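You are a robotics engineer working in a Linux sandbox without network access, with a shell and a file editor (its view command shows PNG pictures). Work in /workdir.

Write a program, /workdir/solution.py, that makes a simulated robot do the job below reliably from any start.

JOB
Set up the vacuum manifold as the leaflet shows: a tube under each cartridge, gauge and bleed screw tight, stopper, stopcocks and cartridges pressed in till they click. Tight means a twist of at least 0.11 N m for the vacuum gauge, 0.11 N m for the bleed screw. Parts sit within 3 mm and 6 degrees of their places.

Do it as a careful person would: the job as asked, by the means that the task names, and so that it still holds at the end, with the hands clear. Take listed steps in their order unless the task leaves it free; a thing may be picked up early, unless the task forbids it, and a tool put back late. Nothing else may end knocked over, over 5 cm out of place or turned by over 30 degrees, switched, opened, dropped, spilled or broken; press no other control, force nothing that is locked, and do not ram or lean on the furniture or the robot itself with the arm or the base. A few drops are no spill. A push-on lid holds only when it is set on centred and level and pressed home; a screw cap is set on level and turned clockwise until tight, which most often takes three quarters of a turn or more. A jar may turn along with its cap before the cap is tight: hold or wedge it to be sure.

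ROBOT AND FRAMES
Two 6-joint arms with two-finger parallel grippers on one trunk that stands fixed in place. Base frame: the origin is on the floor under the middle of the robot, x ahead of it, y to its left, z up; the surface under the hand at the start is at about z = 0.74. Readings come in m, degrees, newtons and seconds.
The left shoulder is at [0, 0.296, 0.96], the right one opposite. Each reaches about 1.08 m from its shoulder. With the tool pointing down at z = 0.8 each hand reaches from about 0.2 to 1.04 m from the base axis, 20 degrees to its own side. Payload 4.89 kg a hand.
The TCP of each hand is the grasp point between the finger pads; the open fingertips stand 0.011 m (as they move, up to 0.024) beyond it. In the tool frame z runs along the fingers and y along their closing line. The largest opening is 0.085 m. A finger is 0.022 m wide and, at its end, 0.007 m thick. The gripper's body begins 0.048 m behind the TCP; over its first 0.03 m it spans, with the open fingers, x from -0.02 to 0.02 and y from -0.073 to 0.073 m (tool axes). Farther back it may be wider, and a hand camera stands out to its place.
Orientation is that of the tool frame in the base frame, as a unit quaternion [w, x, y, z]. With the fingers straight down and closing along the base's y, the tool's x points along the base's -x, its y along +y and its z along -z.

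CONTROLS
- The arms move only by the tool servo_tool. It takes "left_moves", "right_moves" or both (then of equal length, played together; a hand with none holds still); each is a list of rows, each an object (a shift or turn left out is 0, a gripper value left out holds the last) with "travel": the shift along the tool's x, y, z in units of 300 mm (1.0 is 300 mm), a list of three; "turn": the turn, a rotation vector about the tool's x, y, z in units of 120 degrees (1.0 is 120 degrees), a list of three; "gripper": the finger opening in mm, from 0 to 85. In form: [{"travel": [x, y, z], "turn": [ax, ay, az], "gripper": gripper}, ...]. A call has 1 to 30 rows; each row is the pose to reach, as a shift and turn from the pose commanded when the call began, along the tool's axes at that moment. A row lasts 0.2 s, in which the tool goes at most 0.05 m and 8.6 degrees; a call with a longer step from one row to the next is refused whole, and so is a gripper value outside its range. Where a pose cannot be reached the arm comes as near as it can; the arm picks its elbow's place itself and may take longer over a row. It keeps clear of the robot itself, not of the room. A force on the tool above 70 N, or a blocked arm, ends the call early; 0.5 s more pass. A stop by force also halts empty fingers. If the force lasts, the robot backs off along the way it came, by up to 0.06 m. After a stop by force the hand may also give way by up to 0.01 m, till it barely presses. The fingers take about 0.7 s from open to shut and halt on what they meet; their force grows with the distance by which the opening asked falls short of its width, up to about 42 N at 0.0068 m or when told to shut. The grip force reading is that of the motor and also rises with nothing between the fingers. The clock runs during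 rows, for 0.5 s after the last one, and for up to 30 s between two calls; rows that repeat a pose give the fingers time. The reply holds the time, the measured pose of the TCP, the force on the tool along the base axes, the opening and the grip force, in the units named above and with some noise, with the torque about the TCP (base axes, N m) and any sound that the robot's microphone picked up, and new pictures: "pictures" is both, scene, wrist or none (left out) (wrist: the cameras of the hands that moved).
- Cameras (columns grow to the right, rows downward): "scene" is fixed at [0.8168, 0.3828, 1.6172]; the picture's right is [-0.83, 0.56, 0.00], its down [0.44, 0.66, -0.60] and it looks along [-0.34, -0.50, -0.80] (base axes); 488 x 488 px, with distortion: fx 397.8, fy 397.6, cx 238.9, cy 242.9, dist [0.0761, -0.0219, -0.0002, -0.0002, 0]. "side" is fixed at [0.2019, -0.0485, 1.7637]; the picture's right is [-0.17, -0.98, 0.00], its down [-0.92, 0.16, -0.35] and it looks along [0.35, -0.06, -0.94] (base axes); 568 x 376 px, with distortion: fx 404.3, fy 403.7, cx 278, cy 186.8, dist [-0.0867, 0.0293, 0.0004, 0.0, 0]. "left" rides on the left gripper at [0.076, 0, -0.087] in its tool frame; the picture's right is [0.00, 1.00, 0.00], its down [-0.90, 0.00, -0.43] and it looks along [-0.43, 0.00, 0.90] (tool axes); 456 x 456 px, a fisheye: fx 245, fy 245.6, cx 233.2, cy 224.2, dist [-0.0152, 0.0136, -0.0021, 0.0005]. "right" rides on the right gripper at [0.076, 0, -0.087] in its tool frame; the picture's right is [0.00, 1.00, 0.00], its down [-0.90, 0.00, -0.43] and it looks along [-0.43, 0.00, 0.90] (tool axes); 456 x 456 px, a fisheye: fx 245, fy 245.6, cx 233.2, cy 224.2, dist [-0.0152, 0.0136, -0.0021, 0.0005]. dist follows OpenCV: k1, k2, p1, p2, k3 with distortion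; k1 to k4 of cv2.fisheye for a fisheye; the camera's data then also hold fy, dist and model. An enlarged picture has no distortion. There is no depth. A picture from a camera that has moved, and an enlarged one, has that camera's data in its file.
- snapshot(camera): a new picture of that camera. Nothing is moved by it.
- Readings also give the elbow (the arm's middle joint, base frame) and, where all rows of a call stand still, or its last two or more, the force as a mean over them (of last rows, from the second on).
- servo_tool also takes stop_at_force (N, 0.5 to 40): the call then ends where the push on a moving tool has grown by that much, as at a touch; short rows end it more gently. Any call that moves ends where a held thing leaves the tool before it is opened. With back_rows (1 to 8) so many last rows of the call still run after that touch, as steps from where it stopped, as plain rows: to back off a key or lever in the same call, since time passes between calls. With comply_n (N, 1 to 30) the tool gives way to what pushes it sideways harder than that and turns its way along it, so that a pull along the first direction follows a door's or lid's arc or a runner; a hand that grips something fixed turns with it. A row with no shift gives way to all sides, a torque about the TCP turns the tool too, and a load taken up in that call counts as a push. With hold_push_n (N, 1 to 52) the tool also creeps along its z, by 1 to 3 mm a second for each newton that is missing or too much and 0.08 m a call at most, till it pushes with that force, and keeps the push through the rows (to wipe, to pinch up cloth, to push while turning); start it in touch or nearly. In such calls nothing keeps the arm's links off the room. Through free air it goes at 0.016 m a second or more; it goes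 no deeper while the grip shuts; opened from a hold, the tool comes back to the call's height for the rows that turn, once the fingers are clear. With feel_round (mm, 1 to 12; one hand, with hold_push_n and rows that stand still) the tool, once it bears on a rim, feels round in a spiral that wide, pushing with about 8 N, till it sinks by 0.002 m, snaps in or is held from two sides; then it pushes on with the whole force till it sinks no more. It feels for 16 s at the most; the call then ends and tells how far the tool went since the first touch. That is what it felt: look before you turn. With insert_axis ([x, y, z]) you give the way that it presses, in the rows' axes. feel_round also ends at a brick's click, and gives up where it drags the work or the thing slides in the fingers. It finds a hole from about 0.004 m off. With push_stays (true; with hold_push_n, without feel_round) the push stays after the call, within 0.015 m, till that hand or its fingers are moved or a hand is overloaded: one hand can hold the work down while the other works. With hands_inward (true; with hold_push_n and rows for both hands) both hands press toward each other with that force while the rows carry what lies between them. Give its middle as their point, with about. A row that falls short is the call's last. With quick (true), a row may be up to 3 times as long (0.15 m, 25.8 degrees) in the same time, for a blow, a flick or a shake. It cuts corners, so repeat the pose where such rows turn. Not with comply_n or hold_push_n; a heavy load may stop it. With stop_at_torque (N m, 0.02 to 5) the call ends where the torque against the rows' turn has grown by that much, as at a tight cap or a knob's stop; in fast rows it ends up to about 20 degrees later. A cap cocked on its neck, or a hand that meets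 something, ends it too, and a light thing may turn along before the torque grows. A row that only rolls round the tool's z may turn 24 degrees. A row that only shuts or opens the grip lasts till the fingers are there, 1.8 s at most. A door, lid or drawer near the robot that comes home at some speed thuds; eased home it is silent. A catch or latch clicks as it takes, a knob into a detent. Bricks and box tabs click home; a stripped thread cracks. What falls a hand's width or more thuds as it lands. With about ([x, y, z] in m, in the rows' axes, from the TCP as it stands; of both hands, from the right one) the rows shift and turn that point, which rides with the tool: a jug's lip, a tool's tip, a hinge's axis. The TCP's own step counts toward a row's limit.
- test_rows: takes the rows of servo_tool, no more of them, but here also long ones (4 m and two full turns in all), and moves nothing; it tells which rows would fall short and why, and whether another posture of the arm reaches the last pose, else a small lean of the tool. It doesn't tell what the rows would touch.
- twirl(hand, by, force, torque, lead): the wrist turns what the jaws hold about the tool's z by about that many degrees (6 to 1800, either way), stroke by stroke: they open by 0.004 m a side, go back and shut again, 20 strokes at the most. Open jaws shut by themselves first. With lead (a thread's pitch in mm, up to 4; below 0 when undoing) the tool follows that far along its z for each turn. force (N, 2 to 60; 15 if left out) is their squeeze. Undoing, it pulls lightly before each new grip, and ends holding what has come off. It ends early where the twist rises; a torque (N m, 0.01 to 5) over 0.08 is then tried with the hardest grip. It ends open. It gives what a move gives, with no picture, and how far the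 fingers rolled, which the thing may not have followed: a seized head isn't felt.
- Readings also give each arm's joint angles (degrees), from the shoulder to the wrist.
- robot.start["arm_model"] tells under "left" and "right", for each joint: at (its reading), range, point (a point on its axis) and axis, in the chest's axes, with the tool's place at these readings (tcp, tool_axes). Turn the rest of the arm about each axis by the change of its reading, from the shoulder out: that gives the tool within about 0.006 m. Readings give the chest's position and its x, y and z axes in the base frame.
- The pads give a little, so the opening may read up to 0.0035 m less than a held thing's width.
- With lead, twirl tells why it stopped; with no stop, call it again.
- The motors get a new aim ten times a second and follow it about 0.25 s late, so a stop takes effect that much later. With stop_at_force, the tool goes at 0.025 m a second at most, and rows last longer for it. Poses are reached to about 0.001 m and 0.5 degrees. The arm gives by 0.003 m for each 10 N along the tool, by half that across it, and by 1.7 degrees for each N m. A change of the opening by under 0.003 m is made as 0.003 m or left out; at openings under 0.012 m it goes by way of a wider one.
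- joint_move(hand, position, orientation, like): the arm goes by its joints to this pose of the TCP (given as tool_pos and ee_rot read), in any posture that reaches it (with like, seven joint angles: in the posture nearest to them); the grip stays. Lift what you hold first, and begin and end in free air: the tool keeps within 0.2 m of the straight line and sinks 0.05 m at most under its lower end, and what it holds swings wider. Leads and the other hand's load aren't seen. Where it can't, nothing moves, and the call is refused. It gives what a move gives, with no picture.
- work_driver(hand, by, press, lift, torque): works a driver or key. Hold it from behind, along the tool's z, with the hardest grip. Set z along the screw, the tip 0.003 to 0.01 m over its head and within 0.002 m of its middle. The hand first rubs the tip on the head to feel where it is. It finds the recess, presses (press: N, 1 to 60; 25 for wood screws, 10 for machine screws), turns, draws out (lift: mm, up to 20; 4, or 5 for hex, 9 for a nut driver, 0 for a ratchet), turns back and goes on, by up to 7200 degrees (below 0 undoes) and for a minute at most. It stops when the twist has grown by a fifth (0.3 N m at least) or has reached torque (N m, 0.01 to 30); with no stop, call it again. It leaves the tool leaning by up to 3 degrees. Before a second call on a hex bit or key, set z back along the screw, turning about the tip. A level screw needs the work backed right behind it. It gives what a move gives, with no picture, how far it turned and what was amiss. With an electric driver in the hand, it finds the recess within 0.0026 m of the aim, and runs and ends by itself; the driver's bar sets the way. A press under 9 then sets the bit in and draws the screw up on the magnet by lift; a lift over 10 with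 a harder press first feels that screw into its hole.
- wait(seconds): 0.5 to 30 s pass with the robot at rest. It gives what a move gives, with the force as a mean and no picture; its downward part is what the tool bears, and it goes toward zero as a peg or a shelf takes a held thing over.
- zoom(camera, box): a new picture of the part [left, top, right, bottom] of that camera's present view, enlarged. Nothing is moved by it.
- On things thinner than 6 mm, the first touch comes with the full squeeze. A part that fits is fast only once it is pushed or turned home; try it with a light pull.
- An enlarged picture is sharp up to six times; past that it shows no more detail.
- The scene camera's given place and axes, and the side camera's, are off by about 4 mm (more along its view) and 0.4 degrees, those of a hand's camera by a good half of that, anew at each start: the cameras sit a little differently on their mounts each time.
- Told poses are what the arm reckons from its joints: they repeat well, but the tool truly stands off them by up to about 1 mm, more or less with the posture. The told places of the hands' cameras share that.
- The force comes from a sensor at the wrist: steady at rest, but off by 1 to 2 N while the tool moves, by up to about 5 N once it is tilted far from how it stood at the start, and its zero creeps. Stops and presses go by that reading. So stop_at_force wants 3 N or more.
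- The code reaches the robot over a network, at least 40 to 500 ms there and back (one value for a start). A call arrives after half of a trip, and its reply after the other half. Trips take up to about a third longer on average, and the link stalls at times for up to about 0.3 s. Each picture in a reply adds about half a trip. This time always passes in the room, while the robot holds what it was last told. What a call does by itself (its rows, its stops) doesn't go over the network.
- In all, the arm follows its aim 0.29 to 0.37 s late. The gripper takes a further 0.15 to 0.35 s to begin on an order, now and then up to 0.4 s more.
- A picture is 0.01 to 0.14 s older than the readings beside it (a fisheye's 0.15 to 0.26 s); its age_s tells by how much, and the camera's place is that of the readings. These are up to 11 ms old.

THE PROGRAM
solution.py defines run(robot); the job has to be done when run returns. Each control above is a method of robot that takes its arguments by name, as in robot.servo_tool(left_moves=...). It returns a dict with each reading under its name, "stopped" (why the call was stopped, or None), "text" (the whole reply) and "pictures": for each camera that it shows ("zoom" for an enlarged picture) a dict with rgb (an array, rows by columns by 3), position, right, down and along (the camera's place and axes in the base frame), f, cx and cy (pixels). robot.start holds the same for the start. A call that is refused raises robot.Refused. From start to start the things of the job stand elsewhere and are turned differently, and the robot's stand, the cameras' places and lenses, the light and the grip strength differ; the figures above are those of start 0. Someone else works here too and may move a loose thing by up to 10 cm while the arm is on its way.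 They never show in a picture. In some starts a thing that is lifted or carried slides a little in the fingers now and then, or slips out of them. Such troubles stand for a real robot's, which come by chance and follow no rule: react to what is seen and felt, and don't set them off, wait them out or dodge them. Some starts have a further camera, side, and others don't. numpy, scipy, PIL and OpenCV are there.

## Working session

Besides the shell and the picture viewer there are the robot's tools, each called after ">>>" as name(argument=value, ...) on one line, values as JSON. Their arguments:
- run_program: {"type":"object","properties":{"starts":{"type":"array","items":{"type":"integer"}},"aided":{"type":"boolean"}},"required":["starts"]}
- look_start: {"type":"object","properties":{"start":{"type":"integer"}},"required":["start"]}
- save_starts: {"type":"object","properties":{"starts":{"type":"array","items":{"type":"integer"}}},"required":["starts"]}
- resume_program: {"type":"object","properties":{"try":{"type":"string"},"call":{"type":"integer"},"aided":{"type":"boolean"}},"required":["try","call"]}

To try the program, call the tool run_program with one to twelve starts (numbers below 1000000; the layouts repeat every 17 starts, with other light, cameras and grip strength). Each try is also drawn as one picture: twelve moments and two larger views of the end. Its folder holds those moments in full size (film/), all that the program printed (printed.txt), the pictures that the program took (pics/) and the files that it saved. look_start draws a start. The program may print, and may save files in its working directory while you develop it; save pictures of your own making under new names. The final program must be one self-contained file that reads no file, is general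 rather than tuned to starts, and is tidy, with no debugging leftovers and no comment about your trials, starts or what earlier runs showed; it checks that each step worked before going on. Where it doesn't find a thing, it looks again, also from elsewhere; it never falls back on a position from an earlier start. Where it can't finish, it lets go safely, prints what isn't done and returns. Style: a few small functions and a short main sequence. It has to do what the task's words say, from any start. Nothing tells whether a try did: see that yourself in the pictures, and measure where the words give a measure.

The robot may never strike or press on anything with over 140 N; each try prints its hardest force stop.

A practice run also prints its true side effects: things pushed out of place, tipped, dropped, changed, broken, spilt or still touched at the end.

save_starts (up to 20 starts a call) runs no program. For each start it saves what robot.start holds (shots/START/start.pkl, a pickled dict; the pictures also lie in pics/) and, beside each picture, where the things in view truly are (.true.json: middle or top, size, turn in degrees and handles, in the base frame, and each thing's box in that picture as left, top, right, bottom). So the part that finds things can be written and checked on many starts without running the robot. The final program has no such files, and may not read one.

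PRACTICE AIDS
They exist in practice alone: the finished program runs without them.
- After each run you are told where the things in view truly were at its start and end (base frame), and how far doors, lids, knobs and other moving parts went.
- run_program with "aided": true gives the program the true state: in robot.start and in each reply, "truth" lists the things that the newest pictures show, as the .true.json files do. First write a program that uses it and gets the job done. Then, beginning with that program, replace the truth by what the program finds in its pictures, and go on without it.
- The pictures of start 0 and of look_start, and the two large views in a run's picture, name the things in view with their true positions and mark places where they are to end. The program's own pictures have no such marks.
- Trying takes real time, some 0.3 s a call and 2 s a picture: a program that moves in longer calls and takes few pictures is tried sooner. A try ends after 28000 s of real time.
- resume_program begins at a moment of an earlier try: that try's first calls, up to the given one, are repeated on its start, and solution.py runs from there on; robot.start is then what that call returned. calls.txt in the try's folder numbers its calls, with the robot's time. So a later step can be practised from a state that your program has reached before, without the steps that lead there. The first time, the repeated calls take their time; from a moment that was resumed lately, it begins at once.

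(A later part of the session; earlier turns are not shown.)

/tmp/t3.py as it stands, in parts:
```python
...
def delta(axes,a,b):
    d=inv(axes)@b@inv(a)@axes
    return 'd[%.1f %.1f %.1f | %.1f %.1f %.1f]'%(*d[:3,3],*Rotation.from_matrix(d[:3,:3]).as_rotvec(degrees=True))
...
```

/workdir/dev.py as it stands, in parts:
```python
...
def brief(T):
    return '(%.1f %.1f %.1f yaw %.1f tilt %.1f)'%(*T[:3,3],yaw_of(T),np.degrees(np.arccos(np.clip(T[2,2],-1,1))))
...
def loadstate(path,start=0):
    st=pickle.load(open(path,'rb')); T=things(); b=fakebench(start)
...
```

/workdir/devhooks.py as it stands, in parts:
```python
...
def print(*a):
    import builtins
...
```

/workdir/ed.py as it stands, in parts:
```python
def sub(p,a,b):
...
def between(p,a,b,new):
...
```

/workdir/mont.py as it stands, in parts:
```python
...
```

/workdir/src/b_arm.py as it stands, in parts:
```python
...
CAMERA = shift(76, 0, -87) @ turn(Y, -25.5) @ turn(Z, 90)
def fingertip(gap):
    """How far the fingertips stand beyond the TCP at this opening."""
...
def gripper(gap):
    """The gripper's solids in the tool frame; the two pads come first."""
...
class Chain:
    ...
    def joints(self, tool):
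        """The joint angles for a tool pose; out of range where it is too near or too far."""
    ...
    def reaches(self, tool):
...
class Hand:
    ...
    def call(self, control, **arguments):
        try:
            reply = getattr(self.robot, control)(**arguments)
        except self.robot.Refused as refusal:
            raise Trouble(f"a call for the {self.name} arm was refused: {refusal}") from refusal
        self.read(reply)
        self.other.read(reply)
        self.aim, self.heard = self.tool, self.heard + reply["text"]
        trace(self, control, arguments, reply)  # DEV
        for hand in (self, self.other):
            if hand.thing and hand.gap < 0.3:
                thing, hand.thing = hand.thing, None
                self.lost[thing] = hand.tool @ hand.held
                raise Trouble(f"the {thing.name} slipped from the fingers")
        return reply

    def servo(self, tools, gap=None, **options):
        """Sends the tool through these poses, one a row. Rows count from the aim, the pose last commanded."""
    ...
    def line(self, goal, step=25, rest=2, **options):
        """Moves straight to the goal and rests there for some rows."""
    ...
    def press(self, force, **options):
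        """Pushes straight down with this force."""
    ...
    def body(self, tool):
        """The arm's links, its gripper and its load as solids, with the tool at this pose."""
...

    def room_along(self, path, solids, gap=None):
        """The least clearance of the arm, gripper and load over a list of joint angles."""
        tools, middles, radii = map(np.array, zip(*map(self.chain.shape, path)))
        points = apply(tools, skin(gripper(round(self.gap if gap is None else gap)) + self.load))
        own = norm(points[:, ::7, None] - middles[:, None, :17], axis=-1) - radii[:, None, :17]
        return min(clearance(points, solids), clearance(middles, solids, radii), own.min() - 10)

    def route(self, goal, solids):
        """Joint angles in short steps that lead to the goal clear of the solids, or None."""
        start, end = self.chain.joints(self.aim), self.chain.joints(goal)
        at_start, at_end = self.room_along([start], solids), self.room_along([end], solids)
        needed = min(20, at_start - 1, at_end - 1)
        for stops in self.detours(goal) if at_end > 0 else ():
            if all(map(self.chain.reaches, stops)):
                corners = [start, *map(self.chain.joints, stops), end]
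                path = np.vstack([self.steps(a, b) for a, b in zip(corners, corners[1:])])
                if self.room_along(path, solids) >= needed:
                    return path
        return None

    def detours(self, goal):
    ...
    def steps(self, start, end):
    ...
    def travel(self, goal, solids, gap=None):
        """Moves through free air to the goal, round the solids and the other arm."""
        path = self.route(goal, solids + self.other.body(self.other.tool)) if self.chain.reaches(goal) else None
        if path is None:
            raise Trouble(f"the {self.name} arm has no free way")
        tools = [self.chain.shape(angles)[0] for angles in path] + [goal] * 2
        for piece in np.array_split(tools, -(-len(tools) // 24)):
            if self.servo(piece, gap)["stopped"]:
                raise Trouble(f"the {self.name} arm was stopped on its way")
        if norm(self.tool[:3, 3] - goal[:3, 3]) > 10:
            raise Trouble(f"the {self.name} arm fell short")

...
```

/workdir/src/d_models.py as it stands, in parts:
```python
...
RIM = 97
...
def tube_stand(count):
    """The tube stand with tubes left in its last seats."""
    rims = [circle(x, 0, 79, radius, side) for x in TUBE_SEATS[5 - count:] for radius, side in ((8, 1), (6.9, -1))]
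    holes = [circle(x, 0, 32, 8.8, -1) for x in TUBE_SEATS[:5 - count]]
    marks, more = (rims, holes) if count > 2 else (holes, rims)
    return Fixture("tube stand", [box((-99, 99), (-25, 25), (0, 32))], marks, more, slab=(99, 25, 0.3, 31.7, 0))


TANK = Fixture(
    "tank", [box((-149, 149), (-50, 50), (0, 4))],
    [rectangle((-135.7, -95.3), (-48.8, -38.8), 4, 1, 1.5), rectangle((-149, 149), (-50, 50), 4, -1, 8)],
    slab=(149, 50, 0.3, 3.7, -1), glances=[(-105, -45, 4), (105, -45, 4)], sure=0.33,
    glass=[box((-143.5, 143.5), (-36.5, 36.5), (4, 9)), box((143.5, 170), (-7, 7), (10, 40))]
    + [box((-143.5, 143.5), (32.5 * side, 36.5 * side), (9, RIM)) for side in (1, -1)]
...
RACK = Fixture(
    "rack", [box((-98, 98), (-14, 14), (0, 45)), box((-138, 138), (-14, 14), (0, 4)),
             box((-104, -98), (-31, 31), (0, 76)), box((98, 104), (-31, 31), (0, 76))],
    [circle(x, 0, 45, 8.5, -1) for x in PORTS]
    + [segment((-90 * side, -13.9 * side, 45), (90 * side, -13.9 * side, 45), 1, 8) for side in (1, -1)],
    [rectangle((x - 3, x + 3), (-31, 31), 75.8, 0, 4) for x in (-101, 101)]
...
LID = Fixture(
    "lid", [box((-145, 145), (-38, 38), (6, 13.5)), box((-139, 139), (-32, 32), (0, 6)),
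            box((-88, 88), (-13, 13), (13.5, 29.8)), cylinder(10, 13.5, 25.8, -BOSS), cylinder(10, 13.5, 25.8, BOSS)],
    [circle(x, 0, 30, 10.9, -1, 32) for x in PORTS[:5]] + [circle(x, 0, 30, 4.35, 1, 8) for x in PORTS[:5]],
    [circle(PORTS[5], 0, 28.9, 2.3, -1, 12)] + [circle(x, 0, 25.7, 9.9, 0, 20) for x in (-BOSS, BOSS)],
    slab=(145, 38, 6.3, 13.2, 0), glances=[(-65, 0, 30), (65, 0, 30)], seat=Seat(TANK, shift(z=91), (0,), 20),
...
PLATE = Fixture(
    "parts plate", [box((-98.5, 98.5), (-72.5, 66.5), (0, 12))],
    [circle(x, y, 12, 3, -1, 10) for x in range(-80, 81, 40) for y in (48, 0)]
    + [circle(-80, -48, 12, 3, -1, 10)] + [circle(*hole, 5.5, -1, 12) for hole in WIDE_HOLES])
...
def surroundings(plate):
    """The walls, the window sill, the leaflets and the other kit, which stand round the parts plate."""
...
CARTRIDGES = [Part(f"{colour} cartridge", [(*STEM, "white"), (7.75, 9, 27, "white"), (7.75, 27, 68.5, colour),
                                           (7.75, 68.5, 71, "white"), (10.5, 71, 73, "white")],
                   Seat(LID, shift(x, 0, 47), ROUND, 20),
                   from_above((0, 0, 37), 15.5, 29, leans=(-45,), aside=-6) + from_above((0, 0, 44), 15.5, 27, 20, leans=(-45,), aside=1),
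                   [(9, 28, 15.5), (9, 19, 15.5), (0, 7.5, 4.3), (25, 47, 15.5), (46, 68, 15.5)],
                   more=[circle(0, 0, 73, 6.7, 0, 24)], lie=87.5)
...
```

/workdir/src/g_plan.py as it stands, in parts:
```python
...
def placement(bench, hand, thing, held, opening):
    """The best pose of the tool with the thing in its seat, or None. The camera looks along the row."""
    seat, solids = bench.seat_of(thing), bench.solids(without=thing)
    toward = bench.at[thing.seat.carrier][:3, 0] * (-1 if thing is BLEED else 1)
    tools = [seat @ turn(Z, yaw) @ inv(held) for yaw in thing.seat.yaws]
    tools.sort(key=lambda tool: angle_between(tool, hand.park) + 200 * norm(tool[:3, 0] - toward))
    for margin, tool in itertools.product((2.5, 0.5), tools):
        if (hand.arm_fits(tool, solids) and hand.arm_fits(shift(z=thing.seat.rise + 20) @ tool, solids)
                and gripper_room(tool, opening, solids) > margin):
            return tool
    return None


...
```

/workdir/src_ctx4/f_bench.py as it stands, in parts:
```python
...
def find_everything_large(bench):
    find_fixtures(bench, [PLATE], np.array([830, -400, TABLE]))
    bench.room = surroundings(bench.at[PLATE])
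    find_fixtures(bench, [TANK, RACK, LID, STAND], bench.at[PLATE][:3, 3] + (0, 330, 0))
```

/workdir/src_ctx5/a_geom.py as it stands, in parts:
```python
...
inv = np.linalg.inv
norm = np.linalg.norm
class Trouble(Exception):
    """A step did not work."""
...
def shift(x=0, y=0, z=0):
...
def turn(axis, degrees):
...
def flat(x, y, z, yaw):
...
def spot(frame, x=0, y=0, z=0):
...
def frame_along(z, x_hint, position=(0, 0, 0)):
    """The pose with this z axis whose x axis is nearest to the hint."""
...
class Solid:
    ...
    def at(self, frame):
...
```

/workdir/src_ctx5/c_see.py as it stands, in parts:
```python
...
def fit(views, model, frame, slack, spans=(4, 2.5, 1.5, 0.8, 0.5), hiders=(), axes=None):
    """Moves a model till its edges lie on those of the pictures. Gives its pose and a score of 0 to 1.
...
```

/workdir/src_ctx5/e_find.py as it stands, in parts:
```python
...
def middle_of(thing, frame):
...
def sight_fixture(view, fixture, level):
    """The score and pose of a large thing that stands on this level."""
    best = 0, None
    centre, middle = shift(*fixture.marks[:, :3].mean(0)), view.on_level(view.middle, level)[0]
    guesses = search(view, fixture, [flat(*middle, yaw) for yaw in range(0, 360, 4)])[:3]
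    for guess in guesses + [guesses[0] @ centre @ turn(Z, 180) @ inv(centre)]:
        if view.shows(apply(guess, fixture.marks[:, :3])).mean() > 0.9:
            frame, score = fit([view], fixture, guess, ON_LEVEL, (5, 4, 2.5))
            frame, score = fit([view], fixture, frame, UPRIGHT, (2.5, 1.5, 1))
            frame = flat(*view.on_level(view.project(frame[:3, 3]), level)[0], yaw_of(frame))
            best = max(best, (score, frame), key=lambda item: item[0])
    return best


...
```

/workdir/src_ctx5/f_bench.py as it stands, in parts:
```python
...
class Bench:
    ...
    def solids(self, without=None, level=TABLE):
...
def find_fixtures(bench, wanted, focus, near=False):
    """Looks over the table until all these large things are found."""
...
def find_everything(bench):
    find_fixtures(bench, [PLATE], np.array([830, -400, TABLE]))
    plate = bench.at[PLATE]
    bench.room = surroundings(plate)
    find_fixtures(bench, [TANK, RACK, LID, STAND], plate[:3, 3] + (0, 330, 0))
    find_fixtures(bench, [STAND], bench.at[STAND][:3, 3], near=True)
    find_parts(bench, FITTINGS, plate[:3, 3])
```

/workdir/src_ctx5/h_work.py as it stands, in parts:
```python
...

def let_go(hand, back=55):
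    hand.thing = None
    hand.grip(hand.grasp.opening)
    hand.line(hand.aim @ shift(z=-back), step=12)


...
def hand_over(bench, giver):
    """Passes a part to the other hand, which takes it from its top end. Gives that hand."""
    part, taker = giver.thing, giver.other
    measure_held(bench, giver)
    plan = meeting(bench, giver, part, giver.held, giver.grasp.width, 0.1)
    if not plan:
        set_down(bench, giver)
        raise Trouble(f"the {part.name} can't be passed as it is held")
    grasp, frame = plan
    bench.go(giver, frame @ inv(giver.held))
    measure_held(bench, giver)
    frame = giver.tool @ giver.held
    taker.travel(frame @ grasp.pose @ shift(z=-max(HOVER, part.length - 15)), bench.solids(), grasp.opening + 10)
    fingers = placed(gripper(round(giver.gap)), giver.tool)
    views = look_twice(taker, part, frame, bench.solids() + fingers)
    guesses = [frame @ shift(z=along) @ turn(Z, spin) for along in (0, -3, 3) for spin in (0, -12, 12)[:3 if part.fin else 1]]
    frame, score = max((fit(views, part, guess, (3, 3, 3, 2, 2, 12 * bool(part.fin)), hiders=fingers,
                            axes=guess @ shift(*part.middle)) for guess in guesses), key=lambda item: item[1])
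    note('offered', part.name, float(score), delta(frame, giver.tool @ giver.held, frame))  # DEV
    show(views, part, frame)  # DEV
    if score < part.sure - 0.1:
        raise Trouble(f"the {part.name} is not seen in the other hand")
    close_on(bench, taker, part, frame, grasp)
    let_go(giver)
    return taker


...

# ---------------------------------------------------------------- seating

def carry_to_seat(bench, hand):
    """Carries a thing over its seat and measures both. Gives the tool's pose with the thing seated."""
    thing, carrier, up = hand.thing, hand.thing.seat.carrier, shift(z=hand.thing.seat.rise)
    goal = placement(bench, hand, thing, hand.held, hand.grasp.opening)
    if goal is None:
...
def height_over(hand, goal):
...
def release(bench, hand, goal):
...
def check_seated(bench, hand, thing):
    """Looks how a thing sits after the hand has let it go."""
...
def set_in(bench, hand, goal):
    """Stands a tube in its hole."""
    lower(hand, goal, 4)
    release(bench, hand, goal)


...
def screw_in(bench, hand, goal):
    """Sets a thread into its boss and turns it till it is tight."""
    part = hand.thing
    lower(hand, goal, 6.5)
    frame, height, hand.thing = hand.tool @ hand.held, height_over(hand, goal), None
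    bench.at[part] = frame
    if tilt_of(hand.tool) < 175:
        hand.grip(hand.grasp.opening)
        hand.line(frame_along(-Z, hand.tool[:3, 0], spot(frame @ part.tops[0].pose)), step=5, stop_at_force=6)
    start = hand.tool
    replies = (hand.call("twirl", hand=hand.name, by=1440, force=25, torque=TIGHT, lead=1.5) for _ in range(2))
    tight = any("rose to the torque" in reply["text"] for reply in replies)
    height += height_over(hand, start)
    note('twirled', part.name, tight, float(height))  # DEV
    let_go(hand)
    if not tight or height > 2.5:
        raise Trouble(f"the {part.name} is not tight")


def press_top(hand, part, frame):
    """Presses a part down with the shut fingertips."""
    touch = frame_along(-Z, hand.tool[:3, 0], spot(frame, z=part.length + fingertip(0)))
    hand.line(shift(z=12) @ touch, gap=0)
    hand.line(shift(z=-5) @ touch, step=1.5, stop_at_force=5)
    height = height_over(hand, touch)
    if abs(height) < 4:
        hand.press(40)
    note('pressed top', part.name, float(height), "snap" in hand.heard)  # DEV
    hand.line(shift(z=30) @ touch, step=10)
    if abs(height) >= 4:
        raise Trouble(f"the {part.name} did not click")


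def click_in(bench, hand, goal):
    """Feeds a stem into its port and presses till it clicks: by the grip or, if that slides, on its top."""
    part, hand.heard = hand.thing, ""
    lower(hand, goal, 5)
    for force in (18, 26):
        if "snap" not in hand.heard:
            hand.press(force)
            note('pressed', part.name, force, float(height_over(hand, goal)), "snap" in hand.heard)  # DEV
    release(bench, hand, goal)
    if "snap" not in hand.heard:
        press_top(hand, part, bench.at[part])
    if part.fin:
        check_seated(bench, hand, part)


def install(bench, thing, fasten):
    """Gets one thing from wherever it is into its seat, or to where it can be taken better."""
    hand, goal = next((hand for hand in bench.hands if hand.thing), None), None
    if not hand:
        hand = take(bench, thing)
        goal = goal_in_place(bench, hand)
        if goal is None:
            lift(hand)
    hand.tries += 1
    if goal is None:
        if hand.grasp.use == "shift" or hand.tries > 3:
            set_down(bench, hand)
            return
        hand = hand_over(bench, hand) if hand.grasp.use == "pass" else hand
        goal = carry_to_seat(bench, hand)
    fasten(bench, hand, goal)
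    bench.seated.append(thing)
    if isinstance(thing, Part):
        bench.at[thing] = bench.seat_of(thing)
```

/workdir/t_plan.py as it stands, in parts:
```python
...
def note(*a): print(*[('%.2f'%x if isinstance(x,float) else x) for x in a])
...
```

```bash
cd /workdir && ls runs | tail -15; grep -h -E "^## (=====|rel|probe|push|TROUBLE|plan|offered)" runs/025*/log.txt | cut -c1-170 | head -90; ./tr 023
```

```text
019_start0
020_start0
021_start0
022_start0
023_start0
023_start1
023_start2
023_start3
023_start4
023_start5
023_start6
023_start7
023_start8
024_start0
025_start0
## ===== red cartridge call 570 t 0.00
## plan red cartridge right seat w 15.50 room 36.77 (455.2 -365.8 769.4 yaw -105.2 tilt 149.7)
## plan red cartridge right seat w 15.50 room 26.24 (454.4 -359.7 768.0 yaw -104.0 tilt 137.6)
## plan red cartridge right seat w 15.50 room 26.44 (454.2 -360.0 768.1 yaw -103.7 tilt 138.2)
## rel right 0.52 0.71 stop [-70.81  -0.32  56.  ] tip [-68.63   0.18  60.77]
## probe 0 0 6.71 [ 0.41 -0.47] [-0.38 -0.71  5.9 ] 0 0
## probe 1.50 0 6.41 [-0.22  0.16] [ 0.22 -0.49  7.  ] 0 0
## probe -1.50 0 8.51 [0.58 0.18] [ 2.67 -1.91 12.7 ] 0 0
## probe 0 1.50 4.31 [-0.74 -0.61] [-0.56 -1.12  9.3 ] 0 0
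## probe 0 -1.50 5.11 [-0.19  0.91] [ 1.73 -0.74  6.2 ] 0 0
## probe 2.50 0 5.11 [-0.2  -0.41] [ 0.41 -0.19  6.4 ] 0 0
## probe -2.50 0 9.21 [ 0.59 -0.05] [ 0.8  -0.07 14.2 ] 0 0
## probe 0 2.50 9.01 [-1.06 -1.12] [ 1.56 -1.65 14.4 ] 0 0
## probe 0 -2.50 8.31 [1.53 1.47] [ 2.03 -0.83 13.  ] 0 0
## probe 3.50 0 7.21 [ 0.81 -0.64] [ 2.92 -0.6  11.9 ] 0 0
## probe -3.50 0 7.31 [0.08 0.1 ] [-1.84  1.24 12.8 ] 0 0
## push 6.91 [ -3.48  -0.62 -17.8 ] 0 0
## ===== yellow cartridge call 628 t 1404.50
## plan yellow cartridge right pass w 15.50 room 17.56 (814.6 -115.7 767.8 yaw -107.4 tilt 167.6)
## plan yellow cartridge right pass w 15.50 room 18.89 (812.2 -115.7 768.5 yaw -107.4 tilt 167.6)
## offered yellow cartridge 0.51 d[-2.4 1.3 -1.4 | 1.6 4.8 0.0]
## rel left 0.69 0.71 stop [-42.19   0.    56.01] tip [-42.26   0.38  59.5 ]
## probe 0 0 6.09 [0.22 0.4 ] [-1.48 -0.84  5.5 ] 0 0
## probe 1.50 0 5.79 [-0.66 -0.18] [-3.09 -0.49  6.3 ] 0 0
## probe -1.50 0 5.59 [ 0.64 -0.33] [0.44 2.11 6.7 ] 0 0
## probe 0 1.50 5.69 [-0.  -0.3] [-0.17 -1.21  6.8 ] 0 0
## probe 0 -1.50 5.39 [0.04 1.1 ] [-1.81  0.45  7.7 ] 0 0
## probe 2.50 0 9.19 [0.93 0.09] [-1.83 -2.45 14.4 ] 0 0
## probe -2.50 0 3.99 [1.03 0.05] [ 0.05 -1.8   7.4 ] 0 0
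## probe 0 2.50 9.29 [0.45 0.21] [ 0.56 -1.98 14.2 ] 1 1
## ===== blue cartridge call 684 t 1513.40
## plan blue cartridge right pass w 15.50 room 2.54 (714.9 -206.5 766.9 yaw 138.4 tilt 177.7)
## plan blue cartridge right pass w 15.50 room 2.51 (721.5 -195.9 767.6 yaw 139.2 tilt 177.3)
## offered blue cartridge 0.65 d[0.2 1.4 -1.0 | 0.4 0.3 0.0]
## rel left 0.58 0.68 stop [14.59 -0.36 56.  ] tip [13.69 -0.57 59.88]
## probe 0 0 5.65 [0.12 0.04] [2.09 0.36 6.4 ] 0 0
## probe 1.50 0 5.65 [-0.69  0.26] [-1.37 -1.04  7.6 ] 0 0
## probe -1.50 0 5.75 [1.42 0.14] [2.89 0.48 7.4 ] 0 0
## probe 0 1.50 6.05 [0.27 0.25] [0.2  0.11 8.4 ] 0 1
## probe 0 -1.50 6.15 [0.44 0.85] [-1.1   0.07  8.7 ] 0 1
## probe 2.50 0 5.95 [-0.2   0.61] [-0.27 -0.91  9.4 ] 0 1
## probe -2.50 0 9.25 [ 0.53 -0.21] [-1.86 -1.55 16.3 ] 1 1
## ===== purple cartridge call 740 t 1629.10
## plan purple cartridge right shift w 15.50 room 6.69 (580.2 -410.8 765.4 yaw 146.7 tilt 175.5)
## plan purple cartridge right shift w 15.50 room 7.14 (580.3 -411.4 767.6 yaw 146.3 tilt 177.8)
## plan purple cartridge right pass w 15.50 room 21.33 (407.8 -189.6 767.7 yaw -168.7 tilt 180.0)
## plan purple cartridge right pass w 15.50 room 19.87 (404.4 -192.3 767.1 yaw -169.7 tilt 177.4)
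## offered purple cartridge 0.66 d[0.3 0.1 0.3 | 0.5 0.7 0.0]
## rel left 0.61 0.72 stop [41.8   0.12 56.  ] tip [41.64  0.58 59.93]
## probe 0 0 6.67 [0.97 0.2 ] [ 1.84 -1.55  6.7 ] 0 0
## probe 1.50 0 5.67 [-0.33  0.31] [-1.1  -0.03  7.3 ] 0 0
## probe -1.50 0 9.27 [0.67 0.15] [ 0.04 -1.4  14.  ] 0 0
## probe 0 1.50 9.47 [-0.24 -0.83] [-0.82 -2.72 17.8 ] 0 0
## probe 0 -1.50 0.47 [0.48 1.59] [ 3.47  1.1  -3.2 ] 1 0
S0 (L0): bleed screw: no grasp reaches ~@207 x3 | green stopcock: fingers did not close on ~@472, ~ gone@476, no grasp reaches ~@478 x6 | yellow cartridge: fingers did not close on ~@628 | green cartridge: ~ did not click@692, left arm has no free way@692 x7 | purple cartridge: fingers did not close on ~@744, ~ caught on its way in@792 x2
S1 (L1): 
S2 (L2): rack: ~ slipped@80 | gauge: ~ is not tight@257 | bleed screw: fingers did not close on ~@283, ~ gone@287, ~ slipped@314 | stopper: fingers did not close on ~@386 x3 | red stopcock: right arm has no free way@454 x8 | blue stopcock: ~ slipped@551 | red cartridge: ~ did not click@661, left arm has no free way@661 x7 | blue cartridge: fingers did not close on ~@775
S3 (L3): rack: ~ caught on its way in@43 | gauge: ~ is not tight@197 | bleed screw: no grasp reaches ~@247 x2 | blue stopcock: fingers did not close on ~@521, right arm has no free way@521 x7 | red cartridge: ~ caught on its way in@593 | green cartridge: fingers did not close on ~@655 x8 | blue cartridge: ~ did not click@771, left arm has no free way@771 x7 | purple cartridge: ~ caught on its way in@806
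S4 (L4): 
S5 (L5): rack: right arm has no free way@39 x3 | bleed screw: no grasp reaches ~@298 | yellow stopcock: ~ slipped@451 | purple stopcock: fingers did not close on ~@568 x2 | purple cartridge: ~ caught on its way in@791 x2
S6 (L6): rack: ~ caught on its way in@50 x3, ~ gone@77, ~ slipped@97 | bleed screw: ~ slipped@316, ~ gone@322, ~ slipped@362 | red stopcock: ~ slipped@454 | green stopcock: ~ slipped@569 | blue stopcock: ~ slipped@617 | green cartridge: fingers did not close on ~@819 x3 | purple cartridge: fingers did not close on ~@949 x3
S7 (L7): rack: ~ caught on its way in@51 | bleed screw: no grasp reaches ~@256 x7 | stopper: fingers did not close on ~@410 | green stopcock: ~ slipped@561 | red cartridge: fingers did not close on ~@708 | green cartridge: fingers did not close on ~@782 x4, ~ gone@814 | blue cartridge: fingers did not close on ~@891 x3, ~ caught on its way in@963 x4
S8 (L8): bleed screw: no grasp reaches ~@289 | red stopcock: no grasp reaches ~@422 | green stopcock: ~ slipped@508 | yellow cartridge: right arm was stopped on its way@665, ~ slipped@666 x2, fingers did not close on ~@706 x3 | blue cartridge: fingers did not close on ~@847
```

```bash
cd /workdir && nproc; grep -h -E "^## felt" runs/023*/log.txt | cut -c1-100; for p in rack lid gauge bleed stopper stopcock; do echo $p $(grep -h -E "^## touch.*$p" runs/023*/log.txt | awk '{print $NF}'); done; cat t_plan.py; cat dev.py
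```

```text
2
## felt red stopcock 0.46 d[0.1 0.6 -0.5 | -0.2 -0.0 0.2]
## felt blue stopcock 1.19 d[0.2 2.5 -1.2 | 1.4 -0.4 -0.3]
## felt red cartridge 2.92 d[1.7 1.9 -2.9 | 0.3 -0.2 0.2]
## felt yellow cartridge 3.79 d[2.0 4.1 -3.8 | 0.9 0.8 0.3]
## felt blue cartridge 3.66 d[1.7 2.8 -3.7 | 0.3 0.1 0.3]
## felt purple cartridge 5.29 d[-1.1 -3.0 -5.3 | -1.1 0.4 0.2]
## felt purple cartridge 5.70 d[1.8 2.1 -5.7 | 1.3 -0.6 -0.4]
## felt purple cartridge 4.61 d[-3.8 1.9 -4.6 | 0.1 1.1 0.2]
## felt yellow stopcock 2.78 d[0.4 2.2 -2.8 | 1.0 -0.4 -0.2]
## felt green stopcock 0.64 d[0.2 0.1 -0.6 | 0.5 0.1 -0.1]
## felt yellow cartridge 3.11 d[0.7 -0.1 -3.1 | -0.4 0.8 0.8]
## felt green cartridge 2.68 d[2.0 1.8 -2.7 | -0.3 0.4 1.2]
## felt blue cartridge 2.36 d[0.7 -1.0 -2.4 | -1.2 0.6 0.5]
## felt purple cartridge 2.26 d[-0.6 -2.4 -2.3 | -0.1 0.4 0.1]
## felt purple stopcock 2.20 d[-0.3 0.3 -2.2 | -0.1 0.4 -0.1]
## felt red cartridge 5.63 d[-0.4 1.9 -5.6 | 1.1 0.7 0.3]
## felt red cartridge 2.64 d[-1.0 -2.2 -2.6 | -0.0 0.8 0.4]
## felt yellow cartridge 4.65 d[2.2 2.1 -4.6 | 0.6 -0.9 -0.2]
## felt purple cartridge 5.72 d[-0.5 2.8 -5.7 | 1.6 1.0 0.0]
## felt purple cartridge 4.39 d[-0.4 1.3 -4.4 | 0.0 0.2 0.1]
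## felt green stopcock 1.87 d[-0.5 2.5 -1.9 | 1.1 -0.3 -0.6]
## felt red cartridge 2.74 d[-2.3 -3.3 -2.7 | -0.9 0.4 0.2]
## felt yellow cartridge 3.15 d[-3.7 -0.6 -3.1 | -0.7 0.2 0.0]
## felt green cartridge 4.49 d[3.0 2.1 -4.5 | 1.0 -0.8 -0.3]
## felt blue cartridge 3.84 d[-1.8 -1.7 -3.8 | 0.2 0.3 0.1]
## felt purple cartridge 5.78 d[4.9 2.6 -5.8 | 0.5 -0.8 -0.0]
## felt purple cartridge 7.67 d[3.1 3.0 -7.5 | 1.1 -0.5 -0.0]
## felt purple cartridge 3.82 d[0.3 -2.1 -3.8 | -0.2 -0.0 -0.0]
## felt purple stopcock 1.87 d[1.5 0.7 -1.9 | 0.1 0.1 0.1]
## felt red cartridge 3.06 d[0.8 2.7 -3.1 | 0.2 0.6 0.8]
## felt yellow cartridge 2.47 d[-0.3 -4.2 -2.5 | -1.1 -0.4 0.9]
## felt green cartridge 2.25 d[4.5 -0.6 -2.3 | -0.1 -0.1 0.5]
## felt blue cartridge 2.60 d[-1.5 -4.2 -2.6 | -1.0 -0.1 -0.0]
## felt purple cartridge 2.43 d[4.6 -2.1 -2.5 | 0.3 -0.5 -0.1]
## felt stopper -0.19 d[-0.2 0.1 0.2 | 0.4 -0.1 0.1]
## felt red stopcock -0.47 d[-0.5 1.0 0.5 | 0.1 -0.1 -0.1]
## felt yellow stopcock 1.18 d[-0.9 1.8 -1.2 | 1.3 -0.1 -0.5]
## felt blue stopcock 1.31 d[-0.4 1.8 -1.3 | 1.3 -0.2 -0.3]
## felt red cartridge 3.51 d[7.1 -0.2 -3.5 | 0.5 -0.5 -0.1]
## felt yellow cartridge 2.41 d[1.7 2.9 -2.4 | 0.9 -0.0 0.2]
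## felt green cartridge 4.09 d[5.2 -0.9 -4.1 | 0.5 -0.4 -0.2]
## felt blue cartridge 5.16 d[-0.7 5.1 -5.2 | 1.5 1.2 -0.1]
## felt stopper -0.00 d[-0.4 2.0 0.0 | 1.0 -0.2 -0.2]
## felt red stopcock 1.67 d[1.8 1.3 -1.7 | 1.2 -0.6 -0.1]
## felt red cartridge 1.88 d[-1.6 -1.8 -1.9 | -0.6 1.1 0.6]
## felt yellow cartridge 2.01 d[-3.4 0.1 -2.0 | 0.2 0.6 -0.0]
## felt green cartridge 1.57 d[-4.6 2.7 -1.5 | 0.7 0.3 0.4]
## felt blue cartridge 2.27 d[3.5 1.2 -2.3 | 0.6 0.1 0.5]
## felt purple cartridge 2.82 d[0.2 0.9 -2.8 | 0.6 0.5 1.0]
rack -1.01 -1.44 80.88 -1.05 -0.21 9.85 12.26 12.09 -1.71 67.41 0.69 1.76
lid 1.45 1.87 2.38 2.25 -0.36 0.58 -1.14
gauge 2.88 3.56 1.72 4.86 -0.37 3.20 3.50 4.29 3.84
bleed
stopper 1.02 0.05 -0.02 1.22 1.26 6.41 5.50
stopcock 7.96 1.85 6.59 -0.14 9.38 7.44 1.13 0.44 0.52 1.73 1.62 9.60 1.55 -0.34 7.87 1.39 1.92 1.59 2.58 1.41 1.96 10.77 7.23 7.48 0.85 7.71 1.23 7.27 1.90 0.77 0.90 1.69
from dev import *
import sys,time
def note(*a): print(*[('%.2f'%x if isinstance(x,float) else x) for x in a])
import dev; dev.note=note
for S in (0,3,7):
  b=loadstate(f'runs/023_start{S}/state_red_cartridge.pkl',S)
  for c in CARTRIDGES:
    t=time.time(); h,g=choose_grasp(b,c); print('   ',S,brief(b.at[c]),'%.1fs'%(time.time()-t))
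import glob,json,pickle,time,sys
import numpy as np, cv2
from mont import mont
np.set_printoptions(precision=2,suppress=True,linewidth=170)
def keep(*a): pass
def trace(*a): pass
def note(*a): pass
for f in sorted(glob.glob('/workdir/src/[a-y]_*.py')): exec(compile(open(f).read(),f,'exec'))
class FakeHand:
    def __init__(s): s.eye=CAMERA[:3,3]; s.tool=np.eye(4); s.gap=85; s.load=[]
def loadview(path,hand=None):
    path=path.replace('.png','').replace('.json','')
    c=json.load(open(path+'.json')); c['rgb']=cv2.imread(path+'.png')[:,:,::-1].copy()
    if hand is None: hand=FakeHand(); hand.tool=shift(*(np.array(c['position'])*1000-CAMERA[:3,3]))
    v=View(c,hand,(c['position'][2]*1000-745)/max(.3,-c['along'][2])); v.raw=c['rgb']; return v
def draw(v,items,scale=1.0,gamma=0.7):
    im=np.ascontiguousarray((255*(v.raw[:,:,::-1]/255.)**gamma).astype(np.uint8))
    im=cv2.resize(im,None,fx=scale,fy=scale,interpolation=cv2.INTER_CUBIC)
    for model,T,*col in items:
        for u in v.project(apply(T,model.edges(v,T)[:,:3])):
            u=(u+.5)*scale-.5
            if np.abs(u).max()<5000: cv2.circle(im,(int(u[0]*16),int(u[1]*16)),12,col[0] if col else (255,0,255),-1,cv2.LINE_AA,4)
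    return im
def truth(s):
    out={}
    for f in glob.glob(f'/workdir/shots/{s%17}/pics/*.true.json'):
        for t in json.load(open(f))['things']: out[(t['name'],tuple(t['centre']))]=t
    return list(out.values())
def runviews(run):
    """views of a try, with the tool, gap and mount error they were taken with"""
    out=[]; f=open(run+'/views.pkl','rb'); files=sorted(glob.glob(run+'/pics/*_zoom.png'),key=lambda p:int(p.split('/')[-1].split('_')[0])); recs=[]
    while True:
        try: recs.append(pickle.load(f))
        except EOFError: break
    files=files[-len(recs):] if len(files)>len(recs) else files
    for r,p in zip(recs,files):
        h=FakeHand(); h.name=r['hand']; h.eye=r['eye']; h.tool=r['tool']; h.gap=r['gap']
        v=loadview(p,h); v.tool=r['tool']; v.gap=r['gap']; v.n=r['n']; v.distance=r.get('distance',v.distance); v.other=r['other']; v.path=p; h.tool=v.tool
        assert np.abs(v.told-r['told']).max()<0.2,(p,r['n'])
        out.append(v)
    return out
def sheet(path,ims,cols):
    h,w=ims[0].shape[:2]; rows=-(-len(ims)//cols); out=np.zeros((rows*h,cols*w,3),np.uint8)
    for i,im in enumerate(ims): out[i//cols*h:i//cols*h+h,i%cols*w:i%cols*w+w]=im
    cv2.imwrite(path,out)
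def brief(T):
    return '(%.1f %.1f %.1f yaw %.1f tilt %.1f)'%(*T[:3,3],yaw_of(T),np.degrees(np.arccos(np.clip(T[2,2],-1,1))))
class FakeRobot:
    def __init__(s,start): s.start=pickle.load(open(f'/workdir/shots/{start%17}/start.pkl','rb'))
def fakebench(start=0):
    b=Bench(FakeRobot(start))
    for h in b.hands: h.tool=h.park.copy()
    return b
def things(): return {t.name:t for t in [TANK,RACK,LID,PLATE,STAND,*TUBES,*FITTINGS]}
def loadstate(path,start=0):
    st=pickle.load(open(path,'rb')); T=things(); b=fakebench(start)
    b.at={T[n]:f for n,f in st['at'].items()}; b.seated=[T[n] for n in st['seated']]; b.room=surroundings(b.at[PLATE]); return b
```

```bash
cd /workdir && cp -r src src_ctx6 && cat ed.py && python3 - <<'EOF'
from ed import *
H='src/h_work.py'
between(H,'def lower(hand, goal, enough):','def release(','''def touch(hand, goal, force=5):
    """Lowers what a hand holds toward the goal till it touches. Gives its height over the goal."""
    if height_over(hand, goal) > 30:
        hand.line(shift(z=8) @ goal, step=5, rest=0, stop_at_force=6)
    if height_over(hand, goal) < 30:
        hand.line(shift(z=-5) @ goal, step=1.5, stop_at_force=force)
    note('touch', hand.thing and hand.thing.name, float(height_over(hand, goal)))  # DEV
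    return height_over(hand, goal)


def give_up(hand, goal):
    hand.line(shift(z=hand.thing.seat.rise - height_over(hand, goal)) @ hand.aim, step=8)
    raise Trouble(f"the {hand.thing.name} caught on its way in")


def lower(bench, hand, goal, enough, force=5):
    """Lowers a thing to this height over its seat; where it meets a rim, it tries beside. Gives the goal as found."""
    axes = bench.at[hand.thing.seat.carrier][:3, :2]
    for count, aside in enumerate(PROBES):
        tried = shift(*axes @ aside) @ goal
        if count:
            over = shift(z=height_over(hand, goal) + 4) @ tried
            hand.servo([shift(z=4) @ hand.aim] * 3 + [over] * 3)
        if touch(hand, tried, force) < enough:
            return tried
    return give_up(hand, goal)


def feed(hand, goal, enough):
    """Lowers a stem or thread into the lid to this height over its seat; on a rim it feels round for the hole."""
    if enough < touch(hand, goal) < 13:
        hand.press(10, feel_round=4)
        note('felt', hand.thing.name, float(height_over(hand, goal)), delta(goal, goal, hand.tool))  # DEV
    if height_over(hand, goal) > enough:
        give_up(hand, goal)


def nose_in(hand, goal):
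    """Dips the rack's far end into the tank, swinging it gently from side to side till it is in."""
    near = spot(inv(hand.held))[0]
    side = np.sign(near)

    def tool(height, dip, swing):
        return (goal @ hand.held @ shift(near + side * dip, 0, RIM - 9 + height) @ turn(Z, swing) @ turn(Y, -side * dip)
                @ shift(-near) @ inv(hand.held))

    hand.line(tool(20, 3.5, 0), rest=1)
    hand.servo([tool(max(20 - 1.5 * row, 5), 3.5, 1.2 * np.sin(row * np.pi / 5)) for row in range(1, 31)])
    hand.line(tool(5, 1.5, 0), rest=1)
    hand.line(tool(3, 0, 0) @ shift(), rest=1)


''')
EOF
sed -n 1,12p ed.py
```

```text
def sub(p,a,b):
    p='/workdir/'+p
    s=open(p).read(); assert s.count(a)==1,(p,a,s.count(a)); open(p,'w').write(s.replace(a,b))
def between(p,a,b,new):
    "replace from the start of a up to (not including) b"
    p='/workdir/'+p
    s=open(p).read(); assert s.count(a)==1,(p,a,s.count(a)); i=s.index(a); j=s.index(b,i+1) if b else len(s)
    open(p,'w').write(s[:i]+new+s[j:])
def sub(p,a,b):
    p='/workdir/'+p
    s=open(p).read(); assert s.count(a)==1,(p,a,s.count(a)); open(p,'w').write(s.replace(a,b))
def between(p,a,b,new):
    "replace from the start of a up to (not including) b"
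    p='/workdir/'+p
    s=open(p).read(); assert s.count(a)==1,(p,a,s.count(a)); i=s.index(a); j=s.index(b,i+1) if b else len(s)
    open(p,'w').write(s[:i]+new+s[j:])
```

```bash
cd /workdir && python3 - <<'EOF'
from ed import *
H='src/h_work.py'
between(H,'def nose_in(hand, goal):','def release(','''def nose_in(bench, hand, goal):
    """Feeds the rack through the tank's mouth: the far end first, swung from side to side till it is in."""
    near = spot(inv(hand.held))[0]
    side = np.sign(near)

    def dipped(height, back=0, swing=0):
        return (goal @ hand.held @ shift(near + side * back, 0, RIM - 9 + height) @ turn(Z, swing) @ turn(Y, -3.5 * side)
                @ shift(-near) @ inv(hand.held))

    hand.line(dipped(20, 3.5), rest=1)
    hand.servo([dipped(max(20 - 1.5 * row, 5), 3.5, 1.2 * np.sin(row * np.pi / 5)) for row in range(1, 31)])
    hand.line(dipped(5))
    goal = lower(bench, hand, dipped(-10), 5) @ inv(dipped(-10)) @ goal
    hand.line(shift(z=RIM - 32) @ goal, step=3, rest=1)
    return goal


''')
sub(H,'''# ---------------------------------------------------------------- seating

''','''# ---------------------------------------------------------------- seating

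PROBES = [(0, 0), (2, 0), (-2, 0), (0, 2), (0, -2), (2, 2), (-2, -2), (2, -2), (-2, 2)]


''')
sub(H,'''    lower(hand, goal, 4)
    release(bench, hand, goal)
''','''    release(bench, hand, lower(bench, hand, goal, 4))
''')
sub(H,'''    thing = hand.thing
    lower(hand, goal, 4)
    hand.press(35 if thing is LID else 8)
''','''    thing = hand.thing
    goal = lower(bench, hand, nose_in(bench, hand, goal) if thing is RACK else goal, 4)
    hand.press(20 if thing is LID else 8)
''')
sub(H,'    lower(hand, goal, 6.5)','    feed(hand, goal, 6.5)')
between(H,'def press_top(','def install(','''def press_top(hand, part, frame):
    """Presses a part that stands in its hole down with the shut fingertips."""
    home = frame_along(-Z, hand.tool[:3, 0], spot(frame, z=part.length + fingertip(0)))
    hand.line(shift(z=16) @ home, gap=0)
    height = touch(hand, home)
    if -4 < height < 8:
        hand.press(35)
        height = height_over(hand, home)
    note('pressed top', part.name, float(height), "snap" in hand.heard)  # DEV
    hand.line(shift(z=50) @ home, step=10)
    if not -4 < height < 2:
        raise Trouble(f"the {part.name} did not click")


def click_in(bench, hand, goal):
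    """Feeds a stem into its port and presses till it clicks: by the grip or, if that slides, on its top."""
    part, hand.heard = hand.thing, ""
    if part in CARTRIDGES:
        goal = lower(bench, hand, goal, 7.3, force=6)
    else:
        feed(hand, goal, 5)
    for force in (18, 26):
        if "snap" not in hand.heard:
            hand.press(force)
            note('pressed', part.name, force, float(height_over(hand, goal)), "snap" in hand.heard)  # DEV
    release(bench, hand, goal)
    if "snap" not in hand.heard or "pop" in hand.heard:
        press_top(hand, part, bench.at[part])
    check_seated(bench, hand, part)


''')
sub(H,'def let_go(hand, back=55):','def let_go(hand):')
sub(H,'hand.aim @ shift(z=-back), step=12','hand.aim @ shift(z=-65), step=14')
sub(H,'''    guesses = [frame @ shift(z=along) @ turn(Z, spin) for along in (0, -3, 3) for spin in (0, -12, 12)[:3 if part.fin else 1]]
    frame, score = max((fit(views, part, guess, (3, 3, 3, 2, 2, 12 * bool(part.fin)), hiders=fingers,
                            axes=guess @ shift(*part.middle)) for guess in guesses), key=lambda item: item[1])
''','''    axes = frame_along(frame[:3, 2], giver.tool[:3, 1], middle_of(part, frame))
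    guesses = [frame @ shift(z=along) @ turn(Z, spin) for along in (0, -2.5, 2.5, -5, 5)
               for spin in ((0, -12, 12) if part.fin else (0,))]
    frame, score = max((fit(views, part, guess, (3, 3, 3, 2.5, 0.8, 12 * bool(part.fin)), hiders=fingers, axes=axes)
                        for guess in guesses), key=lambda item: item[1])
''')
G='src/g_plan.py'
sub(G,'200 * norm(tool[:3, 0] - toward)','400 * norm(tool[:3, 0] - toward)')
B='src/b_arm.py'
sub(B,'''    def room_along(self, path, solids, gap=None):''','''    def room_along(self, path, solids, gap):''')
sub(B,'gripper(round(self.gap if gap is None else gap))','gripper(round(gap))')
sub(B,'def route(self, goal, solids):','def route(self, goal, solids, gap):')
sub(B,'self.room_along([start], solids), self.room_along([end], solids)','self.room_along([start], solids, gap), self.room_along([end], solids, gap)')
sub(B,'self.room_along(path, solids) >= needed','self.room_along(path, solids, gap) >= needed')
sub(B,'''        path = self.route(goal, solids + self.other.body(self.other.tool)) if self.chain.reaches(goal) else None
''','''        solids = solids + self.other.body(self.other.tool)
        path = self.route(goal, solids, self.gap if gap is None else gap) if self.chain.reaches(goal) else None
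''')
E='src/e_find.py'
sub(E,'''    for guess in guesses + [guesses[0] @ centre @ turn(Z, 180) @ inv(centre)]:
''','''    guesses += [guesses[0] @ centre @ turn(Z, 180) @ inv(centre)] + [guesses[0] @ shift(x) for x in (-38, -28, 28, 38)]
    for guess in guesses:
''')
D='src/d_models.py'
sub(D,'marks, more, slab=(99, 25, 0.3, 31.7, 0))','marks, more, slab=(99, 25, 0.3, 31.7, 0), sure=0.42)')
F='src/f_bench.py'
sub(F,'''    plate = bench.at[PLATE]
    bench.room = surroundings(plate)
''','''    bench.room = surroundings(bench.at[PLATE])
    find_fixtures(bench, [PLATE], bench.at[PLATE][:3, 3], near=True)
    plate = bench.at[PLATE]
    bench.room = surroundings(plate)
''')
EOF
./lg runs/023_start5 "===== rack" 30 200; ./cx runs/023_start2 "red stopcock.*no free|TROUBLE the right arm has no free" 4 1 1
```

```text
Traceback (most recent call last):
  File "/workdir/./lg", line 4, in <module>
    a=sys.argv[1:]+['']*4; L=open(f'/workdir/runs/{a[0]}/log.txt').read().split('\n')
                             ~~~~^^^^^^^^^^^^^^^^^^^^^^^^^^^^^^^^^
FileNotFoundError: [Errno 2] No such file or directory: '/workdir/runs/runs/023_start5/log.txt'
```

```bash
cd /workdir && ./lg 023_start5 "===== rack" 30 200; ./cx 023_start2 "TROUBLE the right arm has no free" 4 1 1;  ./cx 023_start3 "TROUBLE the right arm has no free" 6 1 1; ./cx 023_start2 "TROUBLE the left arm has no free" 8 1 1
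```

```text
## ===== rack call 30 t 116.60
## plan rack right seat w 6 room 51.22 (742.1 -72.4 817.2 131.8 180.0)
31 128.3s r n9 -> (742.2 -72.6 862.1 131.9 180.0) gap 36.5 F[-0.6 -0.3 -0.4] 
## measure rack 0.77 (818.4 -5.6 739.4 41.8 0.0) was (817.3 -5.1 740.0 41.8 0.0)
## plan rack right seat w 6 room 52.08 (743.1 -73.0 816.6 131.8 180.0)
34 131.4s r n3 -> (743.1 -73.1 861.3 131.9 180.0) gap 26.2 F[-0.1 0. -0.2] 
35 134.1s r n8 saf=8 -> (743.0 -73.1 824.7 131.9 180.0) gap 26.2 F[-0.2 -0.3 -0.5] 
36 136.6s r n7 saf=6 -> (742.9 -73.0 816.6 131.9 180.0) gap 26.2 F[ 0.2 0. -0.2] 
37 138.6s r n2 -> (743.0 -73.0 816.6 131.9 180.0) gap 6.1 F[ 0.3 0.2 -0.5] 
38 140.2s r n3 -> (743.0 -72.5 830.4 131.8 179.7) gap 6.1 F[-0.4 -0.1 -2.8] 
39 142.3s r n5 -> (743.0 -73.0 875.7 131.8 179.9) gap 6.1 F[-0.2 -0.3 -2.3] 
## TROUBLE the right arm has no free way
## TROUBLE the right arm has no free way
## TROUBLE the right arm has no free way
40 175.0s r n8 -> (695.7 -125.9 857.7 177.0 179.7) gap 6.1 F[ 0.1 -0.1 -2.2] 
41 180.6s r n24 saf=4 -> (695.2 -125.0 817.0 176.9 179.7) gap 6.1 F[-0.3 0.4 -1.8] STOP 23 force |
42 182.5s r n2 -> (695.2 -125.1 816.8 176.9 179.7) gap 25.8 F[ 0. 0.4 -0.2] 
43 185.0s r n7 -> (695.2 -125.2 871.5 176.9 179.7) gap 25.8 F[-0.5 -0.3 -0.1] 
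## plan rack right seat w 6 room 31.36 (695.7 -125.0 817.2 176.7 180.0)
44 186.8s r n3 -> (695.1 -125.0 862.3 176.9 179.7) gap 36.1 F[-0.1 -0.4 -0.4] 
## measure rack 0.82 (700.4 -23.6 740.2 86.9 0.0) was (701.4 -24.2 740.0 86.7 0.0)
## plan rack right seat w 6 room 31.72 (695.0 -124.5 817.4 176.9 180.0)
47 189.8s r n3 -> (695.1 -125.0 862.4 176.9 179.7) gap 25.8 F[-0.4 -0.3 -0.4] 
48 192.4s r n8 saf=8 -> (695.3 -124.4 825.3 176.9 179.7) gap 25.8 F[-0.6 -0.2 -0.4] 
49 194.6s r n6 saf=6 -> (695.5 -124.5 816.9 176.9 179.7) gap 25.8 F[-0.4 0.1 -0.1] 
50 196.7s r n2 -> (695.5 -124.5 817.0 176.9 179.7) gap 6.1 F[-0.2 0.1 0. ] 
51 198.3s r n3 -> (695.6 -124.2 831.0 177.0 179.7) gap 6.1 F[ 0.4 -0.4 -2.4] 
52 200.4s r n5 -> (695.4 -124.4 876.6 177.0 179.7) gap 6.1 F[ 0.2 -0.3 -2.4] 
53 202.9s r n7 -> (604.9 -130.9 940.6 178.6 179.5) gap 6.1 F[-0.3 -0.3 -1.8] 
## carrier tank 0.60 (609.5 -32.1 741.7 -91.1 0.0) d[2.4 1.4 1.7 | -0.0 -0.0 0.2]
453 1174.9s l n7 -> (665.3 -161.0 934.9 -89.8 179.7) gap 25.6 F[-0.5 0.3 0.1] 
## ===== red stopcock call 453 t 1174.90
## plan red stopcock right pass w 4.30 room 5.10 (894.8 -147.1 765.2 -119.5 180.0)
454 1180.4s l n21 -> (399.0 339.4 1097.9 180.0 179.5) gap 25.6 F[0. 0.3 0.5] 
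## TROUBLE the right arm has no free way
## plan red stopcock right pass w 4.30 room 5.10 (894.8 -147.1 765.2 -119.5 180.0)
--
518 1336.2s r n5 -> (832.6 -270.1 806.2 149.8 155.3) gap 46.3 F[-0.8 -1.3 1.2] 
519 1338.6s r n8 saf=8 -> (843.8 -276.6 778.4 149.9 155.2) gap 46.3 F[-0.7 -1.3 1.8] STOP 8 force |
520 1339.8s r n2 -> (843.7 -276.5 778.4 149.9 155.2) gap 46.3 F[-0.6 -1.3 1.4] 
521 1341.4s r n4 -> (832.6 -269.3 806.4 149.8 154.8) gap 46.3 F[-1. -1.2 0.8] 
## TROUBLE the fingers did not close on the blue stopcock
## plan blue stopcock right shift w 35 room 0.36 (847.3 -277.6 766.7 149.9 140.0)
## TROUBLE the right arm has no free way
## plan blue stopcock right shift w 35 room 0.36 (847.3 -277.6 766.7 149.9 140.0)
--
657 1619.1s l n2 -> (665.7 -20.3 901.2 -89.8 179.4) gap 30.8 F[-0.5 0.3 1.1] 
658 1621.4s l n7 -> (664.8 -20.1 943.5 -89.8 180.0) gap 30.8 F[-0.3 0.5 0.1] 
659 1623.2s l n4 -> (665.5 -21.0 986.6 -89.8 180.0) gap 0.0 F[-0.6 0.5 0. ] 
660 1627.0s l n14 saf=5 -> (665.6 -21.2 969.6 -89.8 180.0) gap 0.0 F[-0.2 0.3 1.1] 
## pressed top red cartridge -4.89 False
661 1629.1s l n6 -> (665.4 -21.1 1004.6 -89.8 180.0) gap 0.0 F[-0.5 0.6 0.2] 
## TROUBLE the red cartridge did not click
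## plan red cartridge left seat w 15.50 room 25.42 (665.3 -20.4 929.2 -89.9 180.0)
## TROUBLE the left arm has no free way
## plan red cartridge left seat w 15.50 room 25.42 (665.3 -20.4 929.2 -89.9 180.0)
--
```

```bash
cd /workdir && cat > t_route.py <<'EOF'
from dev import *
b=loadstate('runs/023_start5/state_rack.pkl',5)
h=b.hands[1]
b.at[RACK]=flat(818.4,-5.6,739.4,41.8)
tool=flat(743,-73,816.6,131.8)@turn(X,180)
print(brief(tool))
held=inv(tool)@b.at.pop(RACK); h.thing=RACK; h.held=held; h.gap=6; h.tool=h.aim=shift(z=59)@tool
goal=placement(b,h,RACK,held,26); up=shift(z=100)
eye = spot(inv(b.at[TANK]) @ up @ goal @ CAMERA)
g=shift(*b.at[TANK][:3, 1] * (-76 - eye[1]) + 15 * Z) @ up @ goal
print(brief(g),h.chain.joints(h.tool),h.chain.joints(g),h.chain.reaches(g))
S=b.solids()+h.other.body(h.other.tool)
print([h.room_along([h.chain.joints(t)],S,6) for t in (h.tool,g)])
for k,stops in enumerate(h.detours(g)):
    if k>15: break
    c=[h.chain.joints(t) for t in (h.tool,*stops,g)]
    print([h.room_along(h.steps(a,b),S,6) for a,b in zip(c,c[1:])], all(map(h.chain.reaches,stops)))
EOF
python3 t_route.py
```

```text
(743.0 -73.0 816.6 yaw 131.8 tilt 180.0)
(605.8 -130.8 941.2 yaw 178.7 tilt 180.0) [ 16.86  43.48  69.14 112.62  90.    65.06] [ 15.39  20.9   95.42 116.32  90.    16.74] True
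[np.float64(25.59999999999991), np.float64(27.04100097688343)]
[np.float64(5.658054759330298)] True
[np.float64(-13.183363442971995), np.float64(18.250381760558867)] True
[np.float64(5.658054759330298), np.float64(27.04100097688343)] True
[np.float64(-13.183363442971995), np.float64(18.250381760558867), np.float64(27.04100097688343)] True
[np.float64(-18.0), np.float64(7.443858412420923)] True
[np.float64(18.61209252440252), np.float64(27.04100097688343)] True
[np.float64(-18.0), np.float64(8.415368485173758), np.float64(27.04100097688343)] True
[np.float64(-20.23030526589764), np.float64(12.461230225909354)] True
[np.float64(16.7131959960966), np.float64(27.04100097688343)] True
[np.float64(-20.23030526589764), np.float64(30.382171672957742), np.float64(27.04100097688343)] True
[np.float64(21.24243033236022), np.float64(8.21374655847177), np.float64(27.04100097688343)] True
[np.float64(-2.000255233061125), np.float64(27.548183596939918), np.float64(27.04100097688343)] True
[np.float64(-20.703686606028896), np.float64(21.346425595888267), np.float64(27.04100097688343)] True
[np.float64(-0.364455427417151), np.float64(-1.191720995116384), np.float64(27.04100097688343)] True
[np.float64(-11.320540535165264), np.float64(64.22304879877693), np.float64(27.04100097688343)] True
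[np.float64(12.89622505425882), np.float64(23.275956240050313), np.float64(27.04100097688343)] True
```

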